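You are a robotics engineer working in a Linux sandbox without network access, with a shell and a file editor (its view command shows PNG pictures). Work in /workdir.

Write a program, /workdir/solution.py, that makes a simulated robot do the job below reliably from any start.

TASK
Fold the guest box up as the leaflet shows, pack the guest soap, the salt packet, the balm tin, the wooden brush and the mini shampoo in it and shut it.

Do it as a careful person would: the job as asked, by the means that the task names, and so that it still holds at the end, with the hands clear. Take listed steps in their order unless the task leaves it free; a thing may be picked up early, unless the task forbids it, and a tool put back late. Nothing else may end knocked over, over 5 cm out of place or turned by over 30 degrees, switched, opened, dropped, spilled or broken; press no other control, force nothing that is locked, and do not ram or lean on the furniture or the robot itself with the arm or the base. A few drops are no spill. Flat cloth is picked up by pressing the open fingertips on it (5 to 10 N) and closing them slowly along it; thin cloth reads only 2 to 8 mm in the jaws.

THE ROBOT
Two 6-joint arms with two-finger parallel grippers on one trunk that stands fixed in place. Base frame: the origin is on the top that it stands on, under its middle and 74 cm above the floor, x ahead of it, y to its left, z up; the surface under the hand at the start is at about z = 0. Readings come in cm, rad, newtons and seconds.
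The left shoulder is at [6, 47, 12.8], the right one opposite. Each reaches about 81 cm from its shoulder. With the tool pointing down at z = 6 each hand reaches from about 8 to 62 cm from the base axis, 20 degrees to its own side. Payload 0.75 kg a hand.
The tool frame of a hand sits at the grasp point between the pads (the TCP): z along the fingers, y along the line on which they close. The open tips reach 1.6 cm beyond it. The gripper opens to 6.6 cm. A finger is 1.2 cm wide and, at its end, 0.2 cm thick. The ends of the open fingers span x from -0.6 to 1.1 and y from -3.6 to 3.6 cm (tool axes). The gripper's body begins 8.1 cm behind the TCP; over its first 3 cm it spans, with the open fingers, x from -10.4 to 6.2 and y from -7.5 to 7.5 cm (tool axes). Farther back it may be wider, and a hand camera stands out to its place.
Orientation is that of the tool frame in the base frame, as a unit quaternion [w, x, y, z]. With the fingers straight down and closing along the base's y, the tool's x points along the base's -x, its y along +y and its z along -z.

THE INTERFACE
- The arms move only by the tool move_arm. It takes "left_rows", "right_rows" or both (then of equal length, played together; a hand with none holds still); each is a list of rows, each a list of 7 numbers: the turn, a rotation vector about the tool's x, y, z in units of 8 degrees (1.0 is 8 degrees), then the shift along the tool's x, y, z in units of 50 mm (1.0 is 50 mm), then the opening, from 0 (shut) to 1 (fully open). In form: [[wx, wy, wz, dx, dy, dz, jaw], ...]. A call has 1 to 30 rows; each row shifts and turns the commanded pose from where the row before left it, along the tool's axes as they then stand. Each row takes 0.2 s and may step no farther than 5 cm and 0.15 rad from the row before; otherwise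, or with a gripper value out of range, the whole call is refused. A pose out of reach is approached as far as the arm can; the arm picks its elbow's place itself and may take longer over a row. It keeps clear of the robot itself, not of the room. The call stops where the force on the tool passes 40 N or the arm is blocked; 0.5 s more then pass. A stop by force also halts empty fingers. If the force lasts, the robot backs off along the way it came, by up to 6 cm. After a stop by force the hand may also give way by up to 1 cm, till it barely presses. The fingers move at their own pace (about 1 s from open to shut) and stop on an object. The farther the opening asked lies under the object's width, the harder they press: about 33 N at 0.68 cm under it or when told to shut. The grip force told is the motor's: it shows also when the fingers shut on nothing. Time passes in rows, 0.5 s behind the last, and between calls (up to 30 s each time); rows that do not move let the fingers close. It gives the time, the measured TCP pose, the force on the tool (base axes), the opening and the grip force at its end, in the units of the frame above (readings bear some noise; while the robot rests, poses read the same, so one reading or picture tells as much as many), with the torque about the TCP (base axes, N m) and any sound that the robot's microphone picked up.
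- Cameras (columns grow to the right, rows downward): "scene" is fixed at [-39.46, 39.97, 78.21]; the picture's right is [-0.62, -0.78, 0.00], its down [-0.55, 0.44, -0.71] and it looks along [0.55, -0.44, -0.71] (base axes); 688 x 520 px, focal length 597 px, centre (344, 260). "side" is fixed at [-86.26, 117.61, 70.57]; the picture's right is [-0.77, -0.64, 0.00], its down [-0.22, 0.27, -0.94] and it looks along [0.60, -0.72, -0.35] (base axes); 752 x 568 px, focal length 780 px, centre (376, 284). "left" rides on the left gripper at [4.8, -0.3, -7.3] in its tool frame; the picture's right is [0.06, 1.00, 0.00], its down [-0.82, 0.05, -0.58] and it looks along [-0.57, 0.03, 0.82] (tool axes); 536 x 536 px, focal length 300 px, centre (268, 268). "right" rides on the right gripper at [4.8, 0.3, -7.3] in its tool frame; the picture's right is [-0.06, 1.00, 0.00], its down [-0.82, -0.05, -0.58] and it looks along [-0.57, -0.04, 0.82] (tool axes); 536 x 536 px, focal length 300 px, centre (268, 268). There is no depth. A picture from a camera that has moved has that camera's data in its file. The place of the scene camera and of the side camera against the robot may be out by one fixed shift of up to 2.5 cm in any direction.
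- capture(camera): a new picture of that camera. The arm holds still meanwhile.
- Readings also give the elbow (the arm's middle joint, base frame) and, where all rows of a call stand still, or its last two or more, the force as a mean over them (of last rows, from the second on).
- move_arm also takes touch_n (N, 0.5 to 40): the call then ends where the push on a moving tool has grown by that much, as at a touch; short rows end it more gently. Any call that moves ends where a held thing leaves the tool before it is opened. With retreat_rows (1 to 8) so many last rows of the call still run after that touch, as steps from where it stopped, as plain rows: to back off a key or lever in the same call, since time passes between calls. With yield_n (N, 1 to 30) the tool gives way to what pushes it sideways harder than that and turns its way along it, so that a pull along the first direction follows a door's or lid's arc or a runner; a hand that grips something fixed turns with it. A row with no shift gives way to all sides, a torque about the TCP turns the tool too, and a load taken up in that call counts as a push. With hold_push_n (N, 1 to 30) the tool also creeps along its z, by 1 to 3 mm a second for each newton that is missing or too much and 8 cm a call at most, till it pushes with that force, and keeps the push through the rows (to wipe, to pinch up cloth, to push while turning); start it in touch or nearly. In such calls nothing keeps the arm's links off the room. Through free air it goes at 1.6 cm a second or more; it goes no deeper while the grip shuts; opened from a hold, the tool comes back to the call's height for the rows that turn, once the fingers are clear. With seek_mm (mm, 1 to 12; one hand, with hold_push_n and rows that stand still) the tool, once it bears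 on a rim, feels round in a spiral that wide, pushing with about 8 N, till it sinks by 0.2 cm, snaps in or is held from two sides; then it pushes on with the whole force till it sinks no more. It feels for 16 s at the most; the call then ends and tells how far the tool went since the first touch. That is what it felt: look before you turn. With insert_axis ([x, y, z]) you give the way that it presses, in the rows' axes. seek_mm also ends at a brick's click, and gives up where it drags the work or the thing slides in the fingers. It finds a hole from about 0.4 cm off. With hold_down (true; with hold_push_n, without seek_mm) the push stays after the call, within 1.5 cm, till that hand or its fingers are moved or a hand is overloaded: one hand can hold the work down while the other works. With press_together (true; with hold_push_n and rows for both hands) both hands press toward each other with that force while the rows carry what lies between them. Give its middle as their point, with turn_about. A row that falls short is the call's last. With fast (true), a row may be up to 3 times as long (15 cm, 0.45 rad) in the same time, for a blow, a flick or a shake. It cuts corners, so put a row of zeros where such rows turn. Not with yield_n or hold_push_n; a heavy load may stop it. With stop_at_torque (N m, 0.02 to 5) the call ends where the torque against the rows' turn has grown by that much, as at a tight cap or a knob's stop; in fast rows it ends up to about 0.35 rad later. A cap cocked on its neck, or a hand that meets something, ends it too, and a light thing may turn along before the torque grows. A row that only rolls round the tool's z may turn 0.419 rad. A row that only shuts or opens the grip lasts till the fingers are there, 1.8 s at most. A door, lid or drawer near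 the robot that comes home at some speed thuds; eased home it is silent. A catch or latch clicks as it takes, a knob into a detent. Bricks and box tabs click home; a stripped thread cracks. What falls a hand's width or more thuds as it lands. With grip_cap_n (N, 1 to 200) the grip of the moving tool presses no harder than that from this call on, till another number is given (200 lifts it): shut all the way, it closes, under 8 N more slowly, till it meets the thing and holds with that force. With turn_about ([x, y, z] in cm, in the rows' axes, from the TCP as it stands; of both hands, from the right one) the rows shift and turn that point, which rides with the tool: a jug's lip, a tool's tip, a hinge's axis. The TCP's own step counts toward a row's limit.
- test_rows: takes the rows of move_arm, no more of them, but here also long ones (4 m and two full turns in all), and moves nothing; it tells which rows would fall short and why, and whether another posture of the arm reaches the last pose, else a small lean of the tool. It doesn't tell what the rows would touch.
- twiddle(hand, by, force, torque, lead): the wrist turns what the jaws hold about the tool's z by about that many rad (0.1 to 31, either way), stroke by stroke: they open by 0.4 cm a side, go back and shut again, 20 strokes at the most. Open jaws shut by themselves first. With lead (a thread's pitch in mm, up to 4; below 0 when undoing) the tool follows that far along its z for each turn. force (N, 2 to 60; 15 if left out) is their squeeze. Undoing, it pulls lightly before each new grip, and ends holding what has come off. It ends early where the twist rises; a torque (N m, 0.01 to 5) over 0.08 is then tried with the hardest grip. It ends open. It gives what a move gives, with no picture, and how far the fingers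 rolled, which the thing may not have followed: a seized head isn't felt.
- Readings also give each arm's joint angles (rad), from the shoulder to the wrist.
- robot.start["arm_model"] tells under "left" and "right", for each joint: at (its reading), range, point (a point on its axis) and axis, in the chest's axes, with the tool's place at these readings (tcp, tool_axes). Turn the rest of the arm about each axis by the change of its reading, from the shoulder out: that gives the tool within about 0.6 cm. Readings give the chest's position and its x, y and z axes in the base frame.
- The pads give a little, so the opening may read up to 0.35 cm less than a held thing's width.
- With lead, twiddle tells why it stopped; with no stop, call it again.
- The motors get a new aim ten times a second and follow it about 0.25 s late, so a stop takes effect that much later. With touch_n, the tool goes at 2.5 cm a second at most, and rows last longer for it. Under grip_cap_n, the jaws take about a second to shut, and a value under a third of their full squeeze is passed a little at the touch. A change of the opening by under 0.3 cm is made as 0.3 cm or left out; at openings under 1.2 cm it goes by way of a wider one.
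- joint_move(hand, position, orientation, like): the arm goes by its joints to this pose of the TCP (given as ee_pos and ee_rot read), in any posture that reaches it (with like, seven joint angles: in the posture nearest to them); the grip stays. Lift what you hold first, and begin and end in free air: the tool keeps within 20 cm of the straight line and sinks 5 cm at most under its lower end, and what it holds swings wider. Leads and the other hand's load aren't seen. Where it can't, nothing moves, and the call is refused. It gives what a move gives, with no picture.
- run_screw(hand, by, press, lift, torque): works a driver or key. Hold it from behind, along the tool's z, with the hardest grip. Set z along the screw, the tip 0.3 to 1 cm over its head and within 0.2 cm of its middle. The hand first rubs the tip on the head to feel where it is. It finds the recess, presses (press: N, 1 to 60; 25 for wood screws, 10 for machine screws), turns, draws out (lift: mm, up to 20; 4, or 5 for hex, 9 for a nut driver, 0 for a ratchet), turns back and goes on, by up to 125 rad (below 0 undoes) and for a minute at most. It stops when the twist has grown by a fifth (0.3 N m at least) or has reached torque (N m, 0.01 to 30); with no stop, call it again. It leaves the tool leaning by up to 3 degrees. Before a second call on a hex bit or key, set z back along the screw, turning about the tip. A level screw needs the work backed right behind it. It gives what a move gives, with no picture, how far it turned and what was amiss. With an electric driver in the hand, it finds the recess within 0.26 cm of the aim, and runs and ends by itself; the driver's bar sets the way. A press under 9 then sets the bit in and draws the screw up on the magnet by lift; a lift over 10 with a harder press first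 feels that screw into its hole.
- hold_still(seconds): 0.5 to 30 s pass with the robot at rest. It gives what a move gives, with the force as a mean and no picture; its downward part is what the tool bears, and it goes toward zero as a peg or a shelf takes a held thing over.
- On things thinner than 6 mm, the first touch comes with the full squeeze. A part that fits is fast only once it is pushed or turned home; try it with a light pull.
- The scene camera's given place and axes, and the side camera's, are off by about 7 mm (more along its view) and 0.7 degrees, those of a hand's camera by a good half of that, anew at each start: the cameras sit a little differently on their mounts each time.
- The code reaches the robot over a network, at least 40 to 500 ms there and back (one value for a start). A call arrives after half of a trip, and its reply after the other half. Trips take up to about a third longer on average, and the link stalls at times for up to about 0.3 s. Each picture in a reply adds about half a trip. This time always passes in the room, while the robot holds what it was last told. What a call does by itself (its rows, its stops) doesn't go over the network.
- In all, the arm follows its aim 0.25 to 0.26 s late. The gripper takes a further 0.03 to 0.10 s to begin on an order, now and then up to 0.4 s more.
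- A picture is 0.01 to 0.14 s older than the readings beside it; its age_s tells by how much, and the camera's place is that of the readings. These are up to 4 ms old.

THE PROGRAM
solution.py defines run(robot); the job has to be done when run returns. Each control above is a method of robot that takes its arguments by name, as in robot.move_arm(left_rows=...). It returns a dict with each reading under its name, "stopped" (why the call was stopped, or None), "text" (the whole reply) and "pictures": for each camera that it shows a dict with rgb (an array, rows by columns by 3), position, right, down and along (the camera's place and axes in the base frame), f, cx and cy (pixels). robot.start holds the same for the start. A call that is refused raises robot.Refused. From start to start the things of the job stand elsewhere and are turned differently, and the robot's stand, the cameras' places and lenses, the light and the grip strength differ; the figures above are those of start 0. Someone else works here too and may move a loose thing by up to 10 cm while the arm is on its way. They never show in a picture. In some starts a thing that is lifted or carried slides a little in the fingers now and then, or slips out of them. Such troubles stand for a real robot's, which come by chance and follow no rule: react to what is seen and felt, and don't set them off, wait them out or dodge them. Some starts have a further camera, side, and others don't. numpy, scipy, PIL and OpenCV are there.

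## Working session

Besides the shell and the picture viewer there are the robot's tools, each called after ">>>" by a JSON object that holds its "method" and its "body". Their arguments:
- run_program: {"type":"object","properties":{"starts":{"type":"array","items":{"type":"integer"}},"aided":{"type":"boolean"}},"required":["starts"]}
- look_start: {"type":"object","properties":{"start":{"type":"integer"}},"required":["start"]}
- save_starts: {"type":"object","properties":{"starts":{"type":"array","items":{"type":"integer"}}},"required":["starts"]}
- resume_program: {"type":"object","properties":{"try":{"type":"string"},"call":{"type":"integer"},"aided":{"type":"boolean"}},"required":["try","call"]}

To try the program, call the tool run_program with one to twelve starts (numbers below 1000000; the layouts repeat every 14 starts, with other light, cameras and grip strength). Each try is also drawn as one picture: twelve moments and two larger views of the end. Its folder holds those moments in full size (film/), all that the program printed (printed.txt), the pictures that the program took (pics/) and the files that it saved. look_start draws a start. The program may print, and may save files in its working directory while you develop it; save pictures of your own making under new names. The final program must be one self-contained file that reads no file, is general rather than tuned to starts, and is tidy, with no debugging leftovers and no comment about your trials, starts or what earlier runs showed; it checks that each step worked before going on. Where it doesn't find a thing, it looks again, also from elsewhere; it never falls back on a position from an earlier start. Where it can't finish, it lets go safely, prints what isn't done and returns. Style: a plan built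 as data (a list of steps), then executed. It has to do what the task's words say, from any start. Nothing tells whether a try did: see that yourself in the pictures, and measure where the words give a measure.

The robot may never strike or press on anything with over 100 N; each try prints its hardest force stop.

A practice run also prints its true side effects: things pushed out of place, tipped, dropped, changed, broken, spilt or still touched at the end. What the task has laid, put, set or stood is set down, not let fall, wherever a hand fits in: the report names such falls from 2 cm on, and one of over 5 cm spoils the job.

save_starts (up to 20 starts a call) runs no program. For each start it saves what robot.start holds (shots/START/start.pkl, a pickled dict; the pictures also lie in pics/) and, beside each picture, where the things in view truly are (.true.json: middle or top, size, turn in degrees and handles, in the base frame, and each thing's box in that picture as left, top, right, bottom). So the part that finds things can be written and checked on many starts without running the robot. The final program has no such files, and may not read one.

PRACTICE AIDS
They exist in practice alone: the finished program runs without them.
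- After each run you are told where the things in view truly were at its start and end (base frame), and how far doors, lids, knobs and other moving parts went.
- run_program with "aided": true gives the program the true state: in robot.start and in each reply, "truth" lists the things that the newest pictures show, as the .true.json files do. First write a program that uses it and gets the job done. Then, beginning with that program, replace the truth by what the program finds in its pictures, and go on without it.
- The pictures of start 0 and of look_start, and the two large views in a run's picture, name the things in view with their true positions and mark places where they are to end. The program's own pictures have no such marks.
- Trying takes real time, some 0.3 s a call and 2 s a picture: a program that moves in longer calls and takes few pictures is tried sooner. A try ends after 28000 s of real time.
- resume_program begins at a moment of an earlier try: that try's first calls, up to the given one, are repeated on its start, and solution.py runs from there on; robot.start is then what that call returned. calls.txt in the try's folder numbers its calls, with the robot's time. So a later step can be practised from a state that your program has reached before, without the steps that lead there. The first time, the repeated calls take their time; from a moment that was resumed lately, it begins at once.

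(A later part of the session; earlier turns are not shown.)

View /workdir/tmp/lay.png

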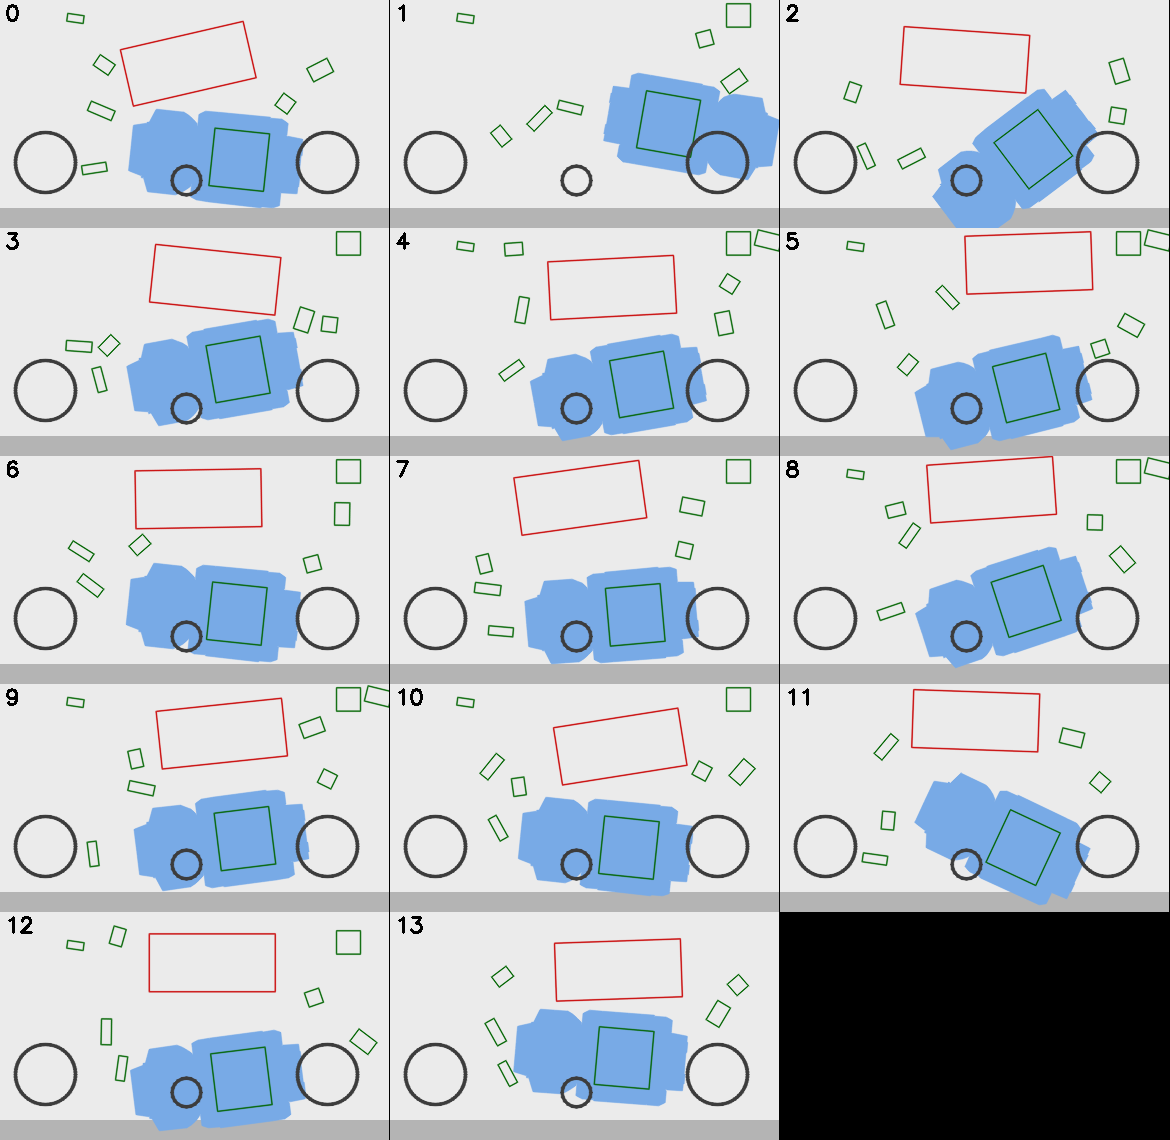

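View /workdir/tmp/b.png

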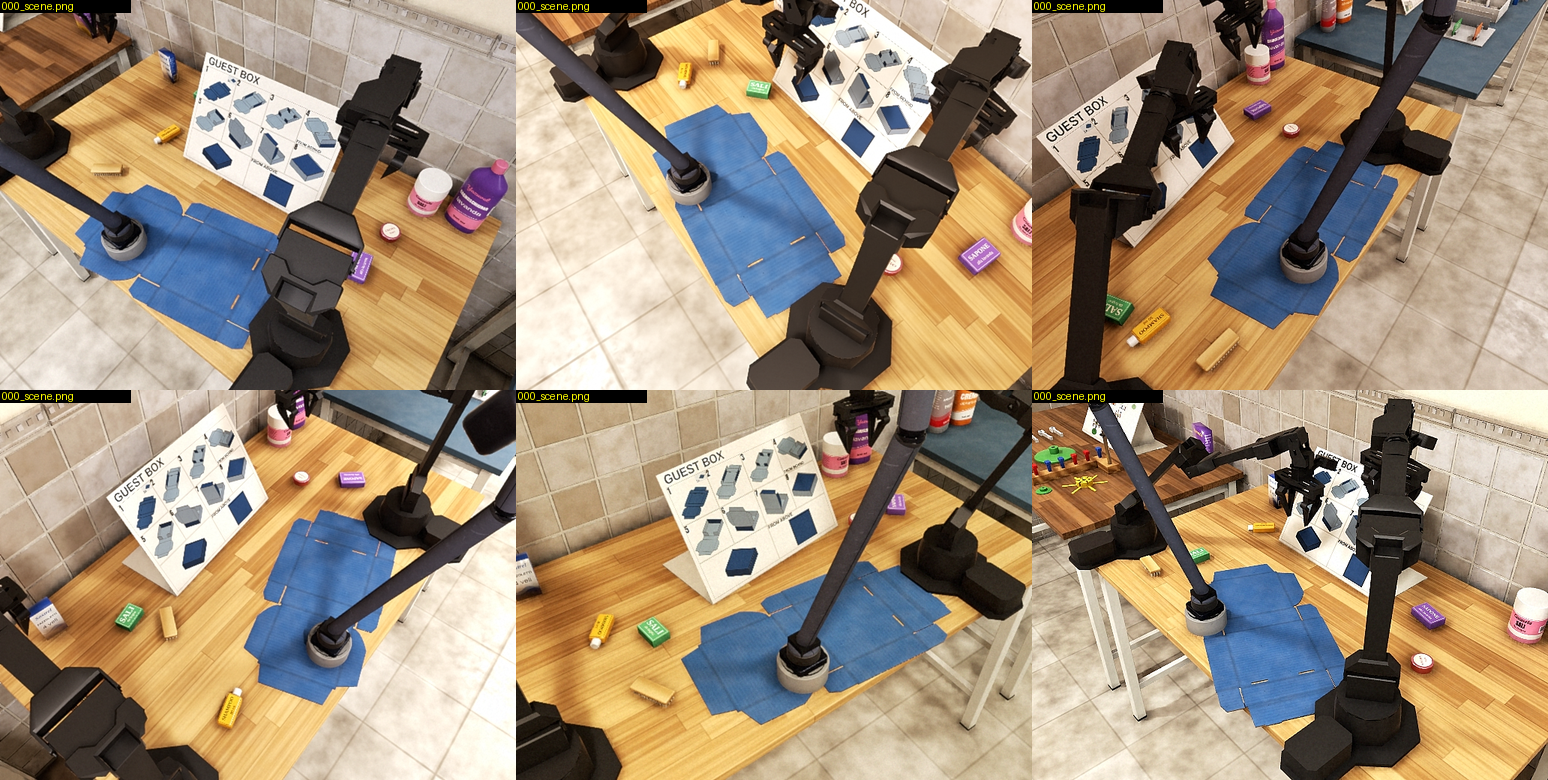

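```bash
cd /workdir && wc -l src/*.py dev/*.py && cat src/a_kin.py src/b_motion.py
```

```text
  161 src/a_kin.py
  220 src/b_motion.py
  160 src/c_vision.py
  204 src/d_fold.py
   37 dev/closing.py
   37 dev/closing_ok.py
  109 dev/dbg.py
    3 dev/env.py
   45 dev/errmodel.py
   37 dev/errmodel2.py
   26 dev/fitdead.py
   11 dev/fitkp.py
   26 dev/geo.py
   27 dev/layouts.py
   38 dev/lib0.py
  115 dev/lib1.py
   16 dev/mont.py
   12 dev/over.py
   14 dev/plot.py
   15 dev/rect.py
   18 dev/refine_outline.py
   79 dev/vis0.py
 1410 total
import re
from functools import cache
from itertools import permutations

import cv2
import numpy as np
from scipy.ndimage import map_coordinates
from scipy.optimize import least_squares
from scipy.spatial.distance import cdist
from scipy.spatial.transform import Rotation

# Lengths are in cm. Angles are in degrees, except joint angles and rotation vectors.

HANDS = ("left", "right")


# ---------------------------------------------------------------- geometry

def vec(*values):
    return np.array(values, float)


def unit(v):
    v = np.asarray(v, float)
    return v / np.linalg.norm(v)


def sin(angle):
    return np.sin(np.radians(angle))


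def cos(angle):
    return np.cos(np.radians(angle))


def wrap(angle, period=360.0):
    return (angle + period / 2) % period - period / 2


def heading(v):
    return np.degrees(np.arctan2(v[1], v[0]))


def from_rotvec(v):
    return cv2.Rodrigues(np.asarray(v, float))[0]


def to_rotvec(matrix):
    return Rotation.from_matrix(matrix).as_rotvec()


def turn(axis, angle):
    return from_rotvec(unit(axis) * np.radians(angle))


X, Y, Z = np.eye(3)


class Pose:
    """A rigid transform: a place p and a matrix of axes R."""

    def __init__(self, p=(0, 0, 0), R=np.eye(3)):
        self.p, self.R = np.array(p, float), R

    def __matmul__(self, other):
        if isinstance(other, Pose):
            return Pose(self.p + self.R @ other.p, self.R @ other.R)
        return np.asarray(other, float) @ self.R.T + self.p

    def inverse(self):
        return Pose(-self.R.T @ self.p, self.R.T)

    def shifted(self, shift):
        return Pose(self.p + shift, self.R)

    def toward(self, other, share):
        spin = from_rotvec(to_rotvec(self.R.T @ other.R) * share)
        return Pose(self.p + (other.p - self.p) * share, self.R @ spin)


def on_table(x, y, yaw):
    return Pose((x, y, 0), turn(Z, yaw))


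def hinged(point, axis, angle):
    R = turn(axis, angle)
    return Pose(point - R @ point, R)


def axes(along, camera_side):
    """Tool axes with the fingers pointing along one direction and the camera on a given side."""
    z = unit(along)
    y = unit(np.cross(z, camera_side))
    return np.column_stack([np.cross(y, z), y, z])


# ---------------------------------------------------------------- arm kinematics

SHOULDER = {"left": vec(6, 47, 12.82), "right": vec(6, -47, 12.82)}
UPPER_ARM, FOREARM = vec(5.955, 0, 30), 30.0
TIP = vec(0.35, 0, 1.6)                 # the middle between the fingertips, from the TCP
WRIST = vec(0, 0, -20) - TIP            # the wrist's centre, from that middle
FLANGE = np.column_stack([-Z, Y, X])
JOINT_LOW = vec(-3.0, -1.8, 0.25, -3.0, 0.2, -3.0)
JOINT_HIGH = vec(3.04, 1.2, 3.08, 3.0, 2.17, 3.0)


def arm_chain(hand, q):
    """The elbow's place and the fingertip pose at these joint angles."""
    waist = from_rotvec(Z * q[0])
    elbow = SHOULDER[hand] + waist @ from_rotvec(Y * q[1]) @ UPPER_ARM
    fore = waist @ from_rotvec(Y * (q[1] + q[2] - np.pi / 2))
    R = fore @ from_rotvec(X * q[3]) @ from_rotvec(Y * q[4]) @ from_rotvec(X * q[5]) @ FLANGE
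    return elbow, Pose(elbow + fore[:, 0] * FOREARM - R @ WRIST, R)


def forward(hand, q):
    return arm_chain(hand, q)[1]


def inverse(hand, pose):
    """Joint angles for a fingertip pose; out of reach, those of the stretched arm."""
    w = pose @ WRIST - SHOULDER[hand]
    upper = np.linalg.norm(UPPER_ARM)
    reach = np.clip(np.linalg.norm(w), 2, upper + FOREARM - 1e-6)
    lift = np.arccos((upper ** 2 + reach ** 2 - FOREARM ** 2) / (2 * upper * reach))
    bend = np.arccos((reach ** 2 - upper ** 2 - FOREARM ** 2) / (2 * upper * FOREARM))
    rise = np.arctan2(w[2], np.hypot(w[0], w[1])) + lift
    waist = np.arctan2(w[1], w[0])
    shoulder = np.arctan2(UPPER_ARM[2], UPPER_ARM[0]) - rise
    M = (from_rotvec(Z * waist) @ from_rotvec(Y * (bend - rise))).T @ pose.R @ FLANGE.T
    return vec(waist, shoulder, np.pi / 2 - shoulder - rise + bend, np.arctan2(M[1, 0], -M[2, 0]),
               np.arccos(np.clip(M[0, 0], -1, 1)), np.arctan2(M[0, 1], M[0, 2]))


MOUNT = {"left": Pose((4.8, -0.3, -7.3) - TIP, from_rotvec((-0.490, -0.462, 1.459))),
         "right": Pose((4.8, 0.3, -7.3) - TIP, from_rotvec((-0.469, -0.498, 1.574)))}
ERROR_SPREAD = np.r_[np.radians([0.8, 0.6, 0.8, 3, 3, 3]), [0.7, 0.7, 0.5], np.radians([0.3] * 3),
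                     [0.7] * 3, np.radians([0.25] * 3)]


class Calibration:
    """How an arm differs from its readings: joint offsets, its base's place, its camera's mount."""

    def __init__(self, hand, values=np.zeros(18)):
        self.hand, self.values = hand, values
        self.offsets = values[:6]
        tilt = from_rotvec(values[9:12])
        self.base = Pose(SHOULDER[hand] - tilt @ SHOULDER[hand] + values[6:9], tilt)
        self.mount = Pose(MOUNT[hand].p + values[12:15], from_rotvec(values[15:]) @ MOUNT[hand].R)

    def pose(self, q):
        return self.base @ forward(self.hand, q + self.offsets)

    def joints(self, pose):
        return inverse(self.hand, self.base.inverse() @ pose) - self.offsets

    def camera(self, q):
        return self.pose(q) @ self.mount


# ---------------------------------------------------------------- motion

class Failure(Exception):
    """A step did not work."""


FULL_GAP = 6.59
JAW_STEP = 0.31                         # the least change of the opening that the gripper makes directly
JOINT_STIFFNESS = vec(150, 225, 280, 75, 200, 10) * 100     # N cm per rad
WAIT = ()


class Load:
    """A force that the hand is to exert, at a point given in the fingertip frame."""

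    def __init__(self, force=(0, 0, 0), point=(0, 0, 0)):
        self.force, self.point = vec(*force), vec(*point)

    def deflection(self, hand, q):
        here = forward(hand, q) @ self.point
        levers = np.array([forward(hand, q + 1e-5 * e) @ self.point - here for e in np.eye(6)]) / 1e-5
        return levers @ self.force / JOINT_STIFFNESS


UNLOAD = Load()


def slack(hand, q, loaded):
    """How far each joint sags under the arm's weight, and how far its friction holds it back."""
    lever = np.linalg.norm((forward(hand, q) @ (0.8 * WRIST) - SHOULDER[hand])[:2])
    return (np.radians([0, 0.027 * lever, 0.33, 0, 0, 0]),
            np.radians([0.11, 0.4 if loaded else 0.025 * lever, 0.48, 0.17, 0.32, 0.1]))


def rows_along(aims):
    """The rows that lead from each aim (a TCP pose and a jaw opening) to the next."""
    steps = [(a.inverse() @ b, jaw) for (a, _), (b, jaw) in zip(aims, aims[1:])]
    return [np.r_[np.degrees(to_rotvec(step.R)) / 8, step.p / 5, np.clip(jaw / FULL_GAP, 0, 1)].tolist()
            for step, jaw in steps]


def rows_between(a, b, pace, spin=0.115):
    travel = max(np.linalg.norm(a.p - b.p), np.linalg.norm(a @ -TIP - b @ -TIP))
    return max(1, int(np.ceil(max(travel / pace, np.linalg.norm(to_rotvec(a.R.T @ b.R)) / spin))))


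# Spheres (x, y, z, radius) that stand for a hand, in its fingertip frame, and for the robot's fixed parts.
HAND_SHAPE = np.array([(0, 2.5, -1, 1.3), (0, -2.5, -1, 1.3), (0, 3, -5, 2.5), (0, -3, -5, 2.5), (0, 6, -10, 2.3),
                       (0, -6, -10, 2.3), (4.2, 0, -9, 2.3), (-8.5, 0, -13.7, 3.4), (0, 0, -14, 4), (*WRIST, 4)])
ROBOT_SHAPE = np.vstack([np.linspace((0, 0, 0, 5), (0, 0, 10, 4), 4), np.linspace((0, 0, 10, 3), (-16, 0, 58, 3), 17),
                         *(np.linspace((6, y, 0, 9.5), (6, y, 13, 9.5), 3) for y in (47, -47)),
                         *((-7, y, 2, 6.5) for y in (47, -47))])


def arm_shape(hand, q):
    elbow, pose = arm_chain(hand, q)
    return np.vstack([np.c_[pose @ HAND_SHAPE[:, :3], HAND_SHAPE[:, 3]], np.linspace((*(pose @ WRIST), 4), (*elbow, 4), 7)])


def distance(a, b):
    return (cdist(a[:, :3], b[:, :3]) - a[:, 3:] - b[:, 3]).min()


class Arm:
    def __init__(self, hand, reply):
        self.hand = hand
        self.model = Calibration(hand)
        self.read(reply)
        self.jaw = self.gap
        self.resume()

    def read(self, reply):
        w, x, y, z = reply[self.hand + "_ee_rot"]
        tcp = Pose(reply[self.hand + "_ee_pos"], Rotation.from_quat([x, y, z, w]).as_matrix())
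        self.q = inverse(self.hand, tcp @ Pose(TIP))
        self.gap = reply[self.hand + "_finger_gap"]
        self.force = vec(*reply[self.hand + "_contact_force"])

    def resume(self):
        """Take the measured posture as the commanded one, as the robot does after a stop."""
        self.sent, self.wanted, self.trend, self.load = self.q, self.q, np.zeros(6), UNLOAD

    @property
    def pose(self):
        return self.model.pose(self.q)

    @property
    def goal(self):
        return self.model.pose(self.wanted)

    @property
    def aim(self):
        return forward(self.hand, self.sent) @ Pose(-TIP)

    def reaches(self, pose, margin=0.0):
        q = self.model.joints(pose)
        return bool(np.all(q > JOINT_LOW + margin) and np.all(q < JOINT_HIGH - margin))

    def aims_to(self, q, jaw, load):
        """The aims that lead to q. Each joint is sent on by what sag, friction and the load take away."""
        sag, friction = slack(self.hand, q, load is not UNLOAD)
        if load is not self.load and q is self.wanted:
            self.trend = np.zeros(6)
        self.trend = np.clip(self.trend + (q - self.wanted) / np.radians(0.1), -1, 1)
        before = self.aim
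        self.wanted, self.load = q, load
        if abs(jaw - self.jaw) > JAW_STEP:
            self.jaw = jaw if jaw > 2 * JAW_STEP else 0.0
        self.sent = q - sag + friction * self.trend + load.deflection(self.hand, q)
        shares = np.linspace(0, 1, rows_between(before, self.aim, 4.8, 0.145) + 1)[1:]
        return [(before.toward(self.aim, share), self.jaw) for share in shares]

    def track(self, way, pace):
        """A way lists poses, jaw openings, loads, or tuples of these. Gives (joints, jaw, load) for each row."""
        pose, q, jaw, load, track = self.goal, self.wanted, self.jaw, self.load, []
        for station in way:
            postures = [q]
            for part in station if isinstance(station, tuple) else (station,):
                if isinstance(part, Load):
                    load = part
                elif isinstance(part, Pose):
                    between = [pose.toward(part, s) for s in np.linspace(0, 1, rows_between(pose, part, pace) + 1)[1:]]
                    if not all(map(self.reaches, between)):
                        raise Failure(f"the {self.hand} hand cannot reach {part.p.round(1)} {self.model.joints(part).round(2)}")
                    pose, postures = part, [self.model.joints(p) for p in between]
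                else:
                    jaw = part
            track += [(posture, jaw, load) for posture in postures]
            q = postures[-1]
        return track


class Arms:
    """Both arms, moved by true fingertip poses."""

    def __init__(self, robot):
        self.robot = robot
        self.arm = {hand: Arm(hand, robot.start) for hand in HANDS}
        self.reply = robot.start
        self.obstacles = {"robot": ROBOT_SHAPE}

    def __getitem__(self, hand):
        return self.arm[hand]

    def note(self, reply):
        self.reply = reply
        for arm in self.arm.values():
            arm.read(reply)

    def anchor(self, hand, aim=None):
        """Rows are relative; this fixes the commanded pose that they start from."""
        aim = aim or self.arm[hand].aim
        x, y, z, w = Rotation.from_matrix(aim.R).as_quat().tolist()
        self.note(self.robot.joint_move(hand=hand, position=aim.p.tolist(), orientation=[w, x, y, z]))

    def clearance(self, hand, q):
        other = next(arm for arm in self.arm.values() if arm.hand != hand)
        return distance(arm_shape(hand, q), np.vstack([arm_shape(other.hand, other.q), *self.obstacles.values()]))

    def route(self, hand, pose):
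        """A way through free air to the pose, made of stretches that are straight in the joints."""
        arm = self.arm[hand]
        ends = [arm.wanted, arm.model.joints(pose)]
        lane = np.arctan2(-SHOULDER[hand][1], 10)
        stops = ends + [
            np.r_[waist, inverse(hand, Pose(SHOULDER[hand] + spot, axes(-Z, -X)))[1:5], end[5]]
            for waist in (ends[0][0], ends[1][0], lane) for spot in ((27, 0, 4), (42, 0, 2), (24, 0, 20)) for end in ends]
        room = [min(2.0, self.clearance(hand, q)) for q in ends] + [2.0] * len(stops)
        lowest = min(9, *(forward(hand, q).p[2] for q in ends)) - 0.5

        def travel(chain):
            return sum(np.linalg.norm((stops[a] - stops[b]) * (3, 3, 2, 1, 1, 1)) + 0.1 for a, b in zip(chain, chain[1:]))

        @cache
        def free(a, b):
            shares = np.linspace(0, 1, 3 + int(8 * travel((a, b))))
            return all(self.clearance(hand, q) > min(room[a], room[b]) - 0.3 and forward(hand, q).p[2] > lowest
                       for q in stops[a] + np.outer(shares, stops[b] - stops[a]))

        chains = sorted(((0, *via, 1) for count in range(3) for via in permutations(range(2, len(stops)), count)), key=travel)
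        chain = next((chain for chain in chains if all(map(free, chain, chain[1:]))), None)
        if chain is None or not arm.reaches(pose):
            raise Failure(f"the {hand} hand has no free way to {pose.p.round(1)}")
        fine = [arm.model.pose(q) for a, b in zip(chain, chain[1:]) for q in np.linspace(stops[a], stops[b], 150)]
        way = [fine[0]]
        for here, ahead in zip(fine[1:], fine[2:]):
            if rows_between(way[-1], ahead, 3.0) > 1:
                way.append(here)
        return way[1:] + [pose]

    def rest(self, seconds):
        self.note(self.robot.hold_still(seconds=seconds))

    def move(self, ways, pace=3.0, **options):
        """Play the hands' ways together. Returns whether they ran to their ends."""
        tracks = {hand: self.arm[hand].track(way, pace) for hand, way in ways.items()}
        aims = {hand: [(self.arm[hand].aim, self.arm[hand].jaw)] for hand in ways}
        for hand, track in tracks.items():
            aims[hand] += [aim for state in track for aim in self.arm[hand].aims_to(*state)]
        length = max(map(len, aims.values()))
        for own in aims.values():
            own += own[-1:] * (length - len(own))
        done = 0
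        while done < length - 1:
            rows = {hand + "_rows": rows_along(own[done:done + 31]) for hand, own in aims.items()}
            self.note(self.robot.move_arm(**rows, **options))
            let_go = re.search(r"row (\d+).*held thing left", self.reply["text"])
            if let_go:
                done += int(let_go.group(1))
                for hand, own in aims.items():
                    self.anchor(hand, own[done][0])
            elif self.reply["stopped"] or "out of reach" in self.reply["text"]:
                for hand in ways:
                    self.arm[hand].resume()
                return False
            else:
                done += 30
        return True
```

```bash
cd /workdir && cat src/c_vision.py src/d_fold.py
```

```text
# ---------------------------------------------------------------- pictures

CARD = 0.3
OUTLINE = np.array([
    (0, -20.25), (3.6, -20.25), (3.7, -20.56), (6.9, -20.56), (7.0, -20.25), (9.08, -20.25), (9.37, -15.13),
    (9.37, -14.46), (9.9, -14.83), (13.73, -14.83), (14.76, -12.8), (14.76, -8.83), (14.95, -8.83),
    (14.95, 8.83), (14.76, 8.83), (14.76, 12.8), (13.73, 14.83), (9.9, 14.83), (9.2, 14.99), (10.42, 15.36),
    (11.81, 16.71), (12.86, 18.32), (13.68, 19.97), (13.68, 29.22), (9.24, 31.03), (9.24, 31.77),
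    (8.68, 31.8), (7.53, 36.2), (0, 36.2)])


def outline_samples(spacing=0.5):
    """Points on the flat blank's rim and their outward normals."""
    points, normals = [], []
    for a, b in zip(OUTLINE, OUTLINE[1:]):
        length = np.linalg.norm(b - a)
        count = int(length / spacing) if length > 0.9 else 0
        for k in range(count):
            points.append([*(a + (b - a) * (k + 0.5) / count), CARD])
            normals.append([(b - a)[1] / length, (a - b)[0] / length, 0])
    mirror = vec(-1, 1, 1)
    return np.r_[points, points * mirror], np.r_[normals, normals * mirror]


RIM, RIM_NORMALS = outline_samples()


def sample(image, pixels):
    return map_coordinates(image, [pixels[..., 1] - 0.5, pixels[..., 0] - 0.5], order=1, mode="nearest")


class View:
    """A picture, with its camera's pose as far as that is known."""

    def __init__(self, name, picture, arm=None):
        self.name, self.rgb = name, np.asarray(picture["rgb"])
        self.f, self.centre = picture["f"], vec(picture["cx"], picture["cy"])
        given = np.column_stack([picture["right"], picture["down"], picture["along"]])
        self.camera = Pose(picture["position"], Rotation.from_matrix(given).as_matrix())
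        if arm is not None:
            self.q, self.gap = arm.q, arm.gap
            self.camera = arm.model.camera(arm.q)
        smooth = cv2.GaussianBlur(self.rgb, (0, 0), 0.7).astype(np.float32)
        red, blue = smooth[..., 0], smooth[..., 2]
        self.blueness = (blue - red) / (blue + red + 25)
        card = ((self.blueness > 0.22) & (blue > 55)).astype(np.uint8)
        self.card = cv2.morphologyEx(card, cv2.MORPH_CLOSE, np.ones((5, 5), np.uint8))
        self.ground = ((self.blueness < 0.08) & (smooth.max(2) > 95) & (self.card == 0)).astype(np.uint8)
        self.outside = (cv2.distanceTransform(self.ground, cv2.DIST_L2, 5)
                        - cv2.distanceTransform(self.card, cv2.DIST_L2, 5))

    def pixels(self, points, camera=None):
        local = (camera or self.camera).inverse() @ points
        return local[..., :2] / np.maximum(local[..., 2:], 0.5) * self.f + self.centre

    def shows(self, pixels, margin=3):
        size = vec(*self.rgb.shape[1::-1])
        return np.all((pixels > margin) & (pixels < size - margin), axis=-1)

    def card_edges(self, pixels, normals, span):
        """Near each pixel, along its normal, the place where the card ends, and whether there is one."""
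        steps = np.arange(-span, span + 0.1, 0.5)
        profile = sample(self.blueness, pixels[:, None] + normals[:, None] * steps[:, None])
        drop = profile[:, :-2] - profile[:, 2:]
        peak = drop.max(1)
        near = abs(np.arange(drop.shape[1]) - drop.argmax(1)[:, None]) < 4
        weight = np.clip(drop - peak[:, None] / 2, 0, None) * near
        edges = pixels + normals * (weight @ steps[1:-1] / (weight.sum(1) + 1e-9) + 0.8)[:, None]
        found = (self.shows(pixels, span) & (peak > 0.08) & (sample(self.blueness, edges - 3.5 * normals) > 0.22)
                 & (sample(self.ground.astype(np.float32), edges + 4 * normals) > 0.5))
        return edges, found


def rim_seen_from(camera):
    """The rim's points at the height at which this camera (in the blank's frame) sees the card end."""
    points = RIM.copy()
    points[((camera.p - RIM) * RIM_NORMALS).sum(1) > 0, 2] = 0.18
    return points


def match_blank(view, camera):
    """Fit the camera's pose in the flat blank's frame. Gives it with the rim points and their edges."""
    def moved(x):
        return Pose(camera.p + x[:3], from_rotvec(x[3:] / 30) @ camera.R)

    x = np.zeros(6)
    for _ in range(3):
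        points = RIM[view.shows(view.pixels(RIM, moved(x)), 8)]
        if len(points) < 30:
            return None
        x = least_squares(lambda x: np.r_[sample(view.outside, view.pixels(points, moved(x))), 1.5 * x],
                          x, loss="soft_l1", f_scale=3, max_nfev=30).x
    for span in (8, 4, 3):
        points = rim_seen_from(moved(x))
        pixels = view.pixels(points, moved(x))
        along = view.pixels(points + 0.05 * np.cross(RIM_NORMALS, Z), moved(x)) - pixels
        normals = np.c_[along[:, 1], -along[:, 0]] / (np.linalg.norm(along, axis=1)[:, None] + 1e-9)
        edges, found = view.card_edges(pixels, normals, span)
        if found.sum() < 50:
            return None
        points, edges, normals = points[found], edges[found], normals[found]
        fit = least_squares(lambda x: np.r_[((view.pixels(points, moved(x)) - edges) * normals).sum(1), 0.25 * x],
                            x, loss="soft_l1", f_scale=0.7)
        x = fit.x
    good = abs(fit.fun[:-6]) < 1.0
    return moved(x), points[good], edges[good], normals[good]


FINGER_CORNERS = np.array([(0.5, -3.34, 0), (0.5, 3.34, 0)])


def fingertip_pixels(views):
    """Where the open fingers' near corners lie in a hand camera's pictures."""
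    bright = np.max([view.rgb.max(2) for view in views], axis=0).astype(np.float32)
    bright = cv2.resize(cv2.GaussianBlur(bright, (0, 0), 0.6), None, fx=3, fy=3, interpolation=cv2.INTER_CUBIC)
    rows, columns = np.nonzero(cv2.morphologyEx((bright < 100).astype(np.uint8), cv2.MORPH_OPEN, np.ones((3, 3))))
    dark = (np.c_[columns, rows] + 0.5) / 3
    corners = []
    for side, expected in zip((1, -1), views[0].pixels(FINGER_CORNERS, MOUNT[views[0].name])):
        near = dark[np.linalg.norm(dark - expected, axis=1) < 85]
        if len(near) == 0:
            return None
        corners.append(near[np.argmax(near @ vec(0.55 * side, -0.83))] + vec(0.4 * side, -0.6))
    return np.array(corners)


def fit_calibration(sightings, placements, models):
    """Fit the arms' errors and the blank's placements to sightings (view, placement's index, match)."""
    hands = [hand for hand in HANDS if any(view.name == hand for view, _, _ in sightings)]
    tips = {hand: fingertip_pixels([view for view, _, _ in sightings if view.name == hand]) for hand in hands}
    count = 3 * len(placements)

    def unpack(x):
        errors = x[count:].reshape(-1, 18) * ERROR_SPREAD
        return x[:count].reshape(-1, 3), {hand: Calibration(hand, e) for hand, e in zip(hands, errors)}

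    def misfit(x):
        places, fitted = unpack(x)
        parts = [x[count:]]
        for view, index, (_, points, edges, normals) in sightings:
            camera = on_table(*places[index]).inverse() @ fitted[view.name].camera(view.q)
            parts.append(((view.pixels(points, camera) - edges) * normals).sum(1) / 2)
        for hand in hands:
            if tips[hand] is not None:
                view = next(view for view, _, _ in sightings if view.name == hand)
                parts.append((view.pixels(FINGER_CORNERS, fitted[hand].mount) - tips[hand]).ravel())
        return np.concatenate(parts)

    start = np.concatenate([np.ravel(placements)] + [models[hand].values / ERROR_SPREAD for hand in hands])
    fit = least_squares(misfit, start, loss="soft_l1", f_scale=2, max_nfev=25)
    return (*unpack(fit.x), 2 * np.std(fit.fun))


def looking(hand, place, target, top):
    """The fingertip pose at which the hand's camera looks from a place at a target, with a given top side."""
    along = unit(np.asarray(target, float) - place)
    right = unit(np.cross(along, top))
    return Pose(place, np.column_stack([right, np.cross(along, right), along])) @ MOUNT[hand].inverse()


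# ---------------------------------------------------------------- folding

def crease(box, x, y, outward):
    """A frame on a crease of the flat blank: x points out over the panel, z up."""
    return box @ Pose((x, y, CARD / 2), turn(Z, outward))


def leaning(tilt, side):
    """Tool axes in a crease's frame: closing across the crease, leaning outward by tilt."""
    return axes((-sin(tilt), 0, -cos(tilt)), Y * side)


def on_panel(radius, angle, off=0.0):
    """A point in a crease's frame, on a panel folded to this angle; off is toward its outer face."""
    return vec(radius * cos(angle) + off * sin(angle), 0, radius * sin(angle) - off * cos(angle))


def by_inner(point, tilt, side, gap):
    return Pose(point + vec(cos(tilt), 0, -sin(tilt)) * gap / 2, leaning(tilt, side))


def by_outer(point, tilt, side, gap):
    return by_inner(point, tilt, side, -gap)


def prise(arms, frame, width, side, hand="right", N=23, capn=12, P=5):
    """Start a flat panel's fold: one fingertip pins the card, the other lifts the panel by its edge."""
    arm = arms[hand]
    gap = width + 0.7
    def at(reach, tilt, z=-0.2):
        return frame @ by_outer(vec(width + reach, 0, z), tilt, side, gap)
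    arms.move({hand: [gap] + arms.route(hand, at(0.7, 7, 9)) + [at(0.7, 7, 1), at(0.7, 7, -0.3), WAIT]})
    arms.move({hand: [at(0.4, 7, -0.3), at(0.1, 7, -0.3), at(-0.2, 7, -0.3), at(-0.2, 2.4, -0.4), WAIT]})
    gap, held = arm.gap, frame.inverse() @ arm.pose
    pin = held.p - X * gap / 2 + Z * 0.12
    inner = arm.pose.R.T @ frame.R @ (-X * gap / 2)
    push = frame.R @ vec(-P, 0, -N)
    arms.move({hand: [frame @ by_inner(pin, 2.4, side, gap), Load(push, inner / 2), width - 0.8, WAIT]}, grip_cap_n=capn)
    gap = arm.gap
    pin[0] = (frame.inverse() @ arm.pose).p[0] - gap / 2
    way = [frame @ by_inner(pin - Z * 0.2 * sin(tilt), tilt, side, gap + tilt / 46 * 0.7) for tilt in range(-2, -47, -4)]
    arms.move({hand: [(way[0], Load(push, inner))] + way[1:]})
    lifted = arm.gap > width - 0.65
    arms.move({hand: [WAIT] * 10})
    clear = way[5]
    arms.move({hand: [(way[-1].shifted(Z * 0.5), FULL_GAP, UNLOAD), way[-2].shifted(Z * 0.8), clear.shifted(Z * 1.3), clear.shifted(Z * 3)]},
              grip_cap_n=200)
    return lifted


def fold_over(arms, frame, width, side, hand="right", upto=140, flat=False):
    """Take a started panel and turn it well over its crease, so that it springs back about upright."""
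    radius = width - 1.9
    def pinch(angle, tilt):
        return frame @ Pose(on_panel(radius, angle), leaning(tilt, side))
    def tip(angle, tilt, gap):
        return frame @ by_outer(on_panel(radius, angle, CARD / 2), tilt, side, gap), gap
    fork = frame @ Pose(on_panel(radius + 0.3, 28, 0.45), leaning(25, side))
    arms.move({hand: [(fork.shifted(Z * 2.2), 3.6), WAIT, WAIT, fork]}, pace=1.0)
    arms.move({hand: [1.6, WAIT, (pinch(40, 25), 0.0), pinch(53, 25), pinch(65, 25), WAIT]})
    if arms[hand].gap < 0.1:
        raise Failure("the fingers missed the panel")
    arms.move({hand: [pinch(angle, 90 - angle) for angle in range(70, upto + 1, 5)]})
    if not flat:
        arms.move({hand: [pinch(angle, 90 - angle) for angle in range(upto - 5, 79, -5)]
                   + [3.0, WAIT, WAIT, pinch(80, 10).shifted(Z * 5)]})
        return
    arms.move({hand: [tip(143, -46, 0.7), tip(146, -41, 1.3), tip(148, -35, 1.7), tip(150, -29, 2.1),
                      tip(151, -23, 2.5), tip(152, -17, 2.9), tip(153, -11, 3.3), tip(155, -5, 3.7), tip(158, 1, 3.7)]})
    arms.move({hand: [tip(163, 7, 3.7), tip(168, 10, 3.7), tip(173, 10, 3.7), tip(178, 10, 3.7), Load(-15 * Z)]})
    arms.move({hand: [UNLOAD] + [tip(angle, 10, 3.7) for angle in range(170, 119, -10)]})
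    away = frame @ Pose(vec(-1.2, 0, 4), leaning(0, side))
    arms.move({hand: [(away, FULL_GAP), WAIT, away.shifted(Z * 4)]}, pace=1.0)


def hold(arms, hand, point, R=None, N=20):
    """Press the card on the table with the shut fingers, upright or leaning toward back."""
    arm = arms[hand]
    R = axes(-Z, SHOULDER[hand] - point) if R is None else R
    touch = Pose(point + Z * (0.23 + 0.5 * abs(R[2, 0]) + 0.2 * abs(R[2, 1])), R)
    arms.move({hand: [0.0] + arms.route(hand, touch.shifted(Z * 9)) + [touch.shifted(Z), touch.shifted(-0.35 * Z), WAIT, WAIT]})
    arms.move({hand: [touch.shifted(Z * (arm.pose.p - touch.p)), Load(-N / 2 * Z), Load(-N * Z)]})


def unhold(arms, *hands):
    arms.move({hand: [Load(-4 * Z), UNLOAD, arms[hand].goal.shifted(Z * 9)] for hand in hands})


def slide(arms, hands, start, end, N=11):
    """Slide the blank under the pressing hands."""
    count = int(np.ceil(max(np.hypot(*(end - start)[:2]) + abs(end[2] - start[2]) * 0.55, 3)))
    ways = {}
    for hand in hands:
        first = arms[hand].goal
        spot = on_table(*start).inverse() @ first.p
        points = [on_table(*(start + (end - start) * s)) @ spot for s in np.linspace(0, 1, count + 1)]
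        ways[hand] = [(Pose(b, first.R), Load(N * (0.35 * (b - a) / (np.linalg.norm(b - a) + 0.02) - Z))) for a, b in zip(points, points[1:])]
        ways[hand].append(Load(-N * Z))
    arms.move(ways)


def roll_ear(arms, box, sx, sy, upto=150, dwell=10, hand="right"):
    """Pinch an ear and turn it inward about its upright crease."""
    pinch = Pose((sx * 9.64, sy * 12.7, 3.5), axes(-Z, Y * sy))
    def at(angle):
        return box @ hinged(vec(sx * 9.64, sy * 8.83, 0), Z, sx * sy * angle) @ pinch
    out = box.R @ X * sx
    first = Pose(at(0).p, at(8).R)
    arms.move({hand: [4.0] + arms.route(hand, first.shifted(out + 6 * Z)) + [first.shifted(out)]})
    arms.move({hand: [2.0, WAIT, (first.shifted(0.6 * out), 1.3), first.shifted(0.3 * out), (first, 0.0), WAIT, WAIT]})
    if arms[hand].gap < 0.1:
        raise Failure("the fingers missed the ear")
    arms.move({hand: [at(a) for a in range(12, upto + 1, 6)]})
    arms.rest(dwell)
    arms.move({hand: [at(a) for a in range(upto - 6, 83, -6)] + [2.0, WAIT, WAIT, at(84).shifted(Z * 6)]})


def raise_front(arms, box, side, hand="right"):
    """Take the started inner wall and pull the front wall up by it."""
    frame = crease(box, 0, -9.15, -90)
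    def pinch(front, bend, tilt=None, radius=3.3, off=0.0):
        point = on_panel(5.31, front) + on_panel(0.67, front + bend / 2) + on_panel(radius, front + bend, off)
        return frame @ Pose(point, leaning(90 - front - bend if tilt is None else tilt, side))
    fork = pinch(0, 24, 30, 3.6, 0.45)
    arms.move({hand: [(fork.shifted(Z * 2.2), 3.6), WAIT, WAIT, fork]}, pace=1.0)
    arms.move({hand: [1.6, WAIT, (pinch(4, 34, 30), 0.0), pinch(14, 34, 30), pinch(28, 32), WAIT]})
    if arms[hand].gap < 0.1:
        raise Failure("the fingers missed the panel")
    arms.move({hand: [pinch(front, 32 - (front - 30) / 6) for front in range(30, 91, 5)]})
    arms.rest(4)
    arms.move({hand: [pinch(front, 22) for front in range(85, 54, -5)] + [3.0, WAIT, WAIT, pinch(55, 22, radius=7)]})


def roll_over(arms, box, side, hand="right"):
    """Push the inner wall over the ears and down, then squeeze it against the front wall."""
    frame = crease(box, 0, -9.15, -90)
    def tip(x, z, tilt=25, gap=2.6):
        return frame @ by_inner(vec(x, 0, z), tilt, side, gap), gap
    arms.move({hand: [2.6, tip(7.5, 12), tip(7.5, 6)]})
    arms.move({hand: [tip(4, 6.5), tip(1, 7.1), tip(-0.6, 7.1), tip(-1.3, 6.8)]}, pace=1.5)
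    arms.move({hand: [tip(-1.8, 6.2), tip(-2.1, 5.5, 25, 2.9), tip(-2.3, 4.8, 25, 3.2), tip(-2.5, 4.1, 20, 3.2)]}, pace=1.0)
    arms.move({hand: [tip(-2.7, 3.2, 10, 3.2), tip(-2.8, 2.2, 0, 3.2)]}, pace=1.0)
    arms.move({hand: [tip(-2.9, 0.9, 0, 3.2)]}, pace=1.0)
    arms.move({hand: [tip(-2.3, 1.1, 0, 2.5)]})
    arms.move({hand: [tip(-1.8, 1.2, 0, 2.0)]})
    arms.move({hand: [tip(-1.3, 1.3, 0, 1.4)]})
    arms.move({hand: [tip(-0.33, 1.3, 0, 0.0), WAIT, WAIT]})
    arms.move({hand: [tip(-0.33, 0.8, 0, 0.0), WAIT, WAIT]})
    arms.move({hand: [2.0, WAIT, WAIT]})
    arms.move({hand: [5.0, WAIT, WAIT]})
    arms.move({hand: [arms[hand].goal.shifted(Z * 8)]})


BY_SIDE = crease(Pose(), 9.64, 3, 0) @ Pose(on_panel(3.3, 86), leaning(4, -1))
BY_FRONT = crease(Pose(), 0, -8.82, -90) @ Pose(on_panel(2.8, 90), leaning(0, -1))


def tow(arms, grip, *places, hand="right"):
    """Slide the box along by one of its walls."""
    back = Pose((0, 0, -6))
    way = [on_table(*place) @ grip for a, b in zip(places, places[1:]) for place in np.linspace(a, b, 12)]
    arms.move({hand: [4.0] + arms.route(hand, way[0] @ back) + [way[0], 0.0, WAIT, WAIT, WAIT]})
    arms.move({hand: way + [WAIT, 4.0, WAIT, WAIT, way[-1] @ back]}, pace=1.5)


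def carry(arms, hand, thing, goal, width, tilt):
    """thing and goal: poses with x along the thing's length."""
    arm = arms[hand]
    grip = Pose((0, 0, 0.55), axes(-Z * cos(tilt) - X * sin(tilt), X))
    picks = [thing @ on_table(0, 0, a) @ Pose((0, 0, 0.55), axes(-Z * cos(t) - X * sin(t), X)) for t in (tilt, 0) for a in (0, 180)]
    pick = max(filter(arm.reaches, picks), key=lambda p: min(2, arms.clearance(hand, arm.model.joints(p))) - abs(arm.model.joints(p)[5]) // 1.6 / 10)
    place = (goal @ grip).shifted(CARD * Z)
    arms.move({hand: [FULL_GAP] + arms.route(hand, pick.shifted(10 * Z)) + [pick.shifted(2 * Z), pick]})
    arms.move({hand: [0.0, WAIT, WAIT, pick.shifted(2 * Z), pick.shifted(10 * Z)]})
    arms.move({hand: arms.route(hand, place.shifted(10 * Z)) + [place.shifted(2 * Z), place.shifted(0.5 * Z), place.shifted(-0.2 * Z), WAIT]})
    arms.move({hand: [width + 0.7, WAIT, place.shifted(Z), place.shifted(10 * Z)]})


def fold_free(arms, frame, width, side, upto=146, dwell=6, hand="right", tilt=45):
    """Fold a panel that overhangs the table."""
    bite = 1.9
    def pinch(angle):
        return frame @ Pose(on_panel(width - bite, angle), leaning(90 - angle, side))
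    def fork(angle, play=0.0):
        wedge = 90 - tilt - angle
        gap = (bite * sin(wedge) + CARD) / cos(wedge)
        point = on_panel(width, angle, CARD / 2) - bite * vec(sin(tilt), 0, cos(tilt))
        return frame @ by_outer(point, tilt, side, gap), gap + play
    first, gap = fork(0, 2.0)
    arms.move({hand: [gap] + arms.route(hand, frame @ Pose((width, 0, 9), leaning(10, side)))
               + [frame @ Pose((width, 0, 2), leaning(30, side)), first]})
    arms.move({hand: [fork(0, 1.0)] + [fork(angle) for angle in range(0, 91 - tilt, 9)] + [0.0, WAIT, WAIT]})
    if arms[hand].gap < 0.1:
        raise Failure("the fingers missed the panel")
    arms.move({hand: [pinch(angle) for angle in np.linspace(90 - tilt, upto, 20)]})
    arms.rest(dwell)
    arms.move({hand: [pinch(angle) for angle in np.linspace(upto, 0.6 * upto, 12)] + [3.0, WAIT, WAIT, pinch(0.6 * upto).shifted(8 * Z)]})


def leaflet_shape(pose):
    """Spheres on the leaflet's two slopes; its pose has the origin on the front edge and x to the back."""
    section = np.vstack([np.linspace((0, 0, 0), (13.5, 0, 26.5), 11), np.linspace((14, 0, 24), (19.3, 0, 0), 7)])
    points = np.vstack([section + y * Y for y in np.linspace(-21, 21, 15)])
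    return np.c_[pose @ points, np.full(len(points), 1.0)]
```

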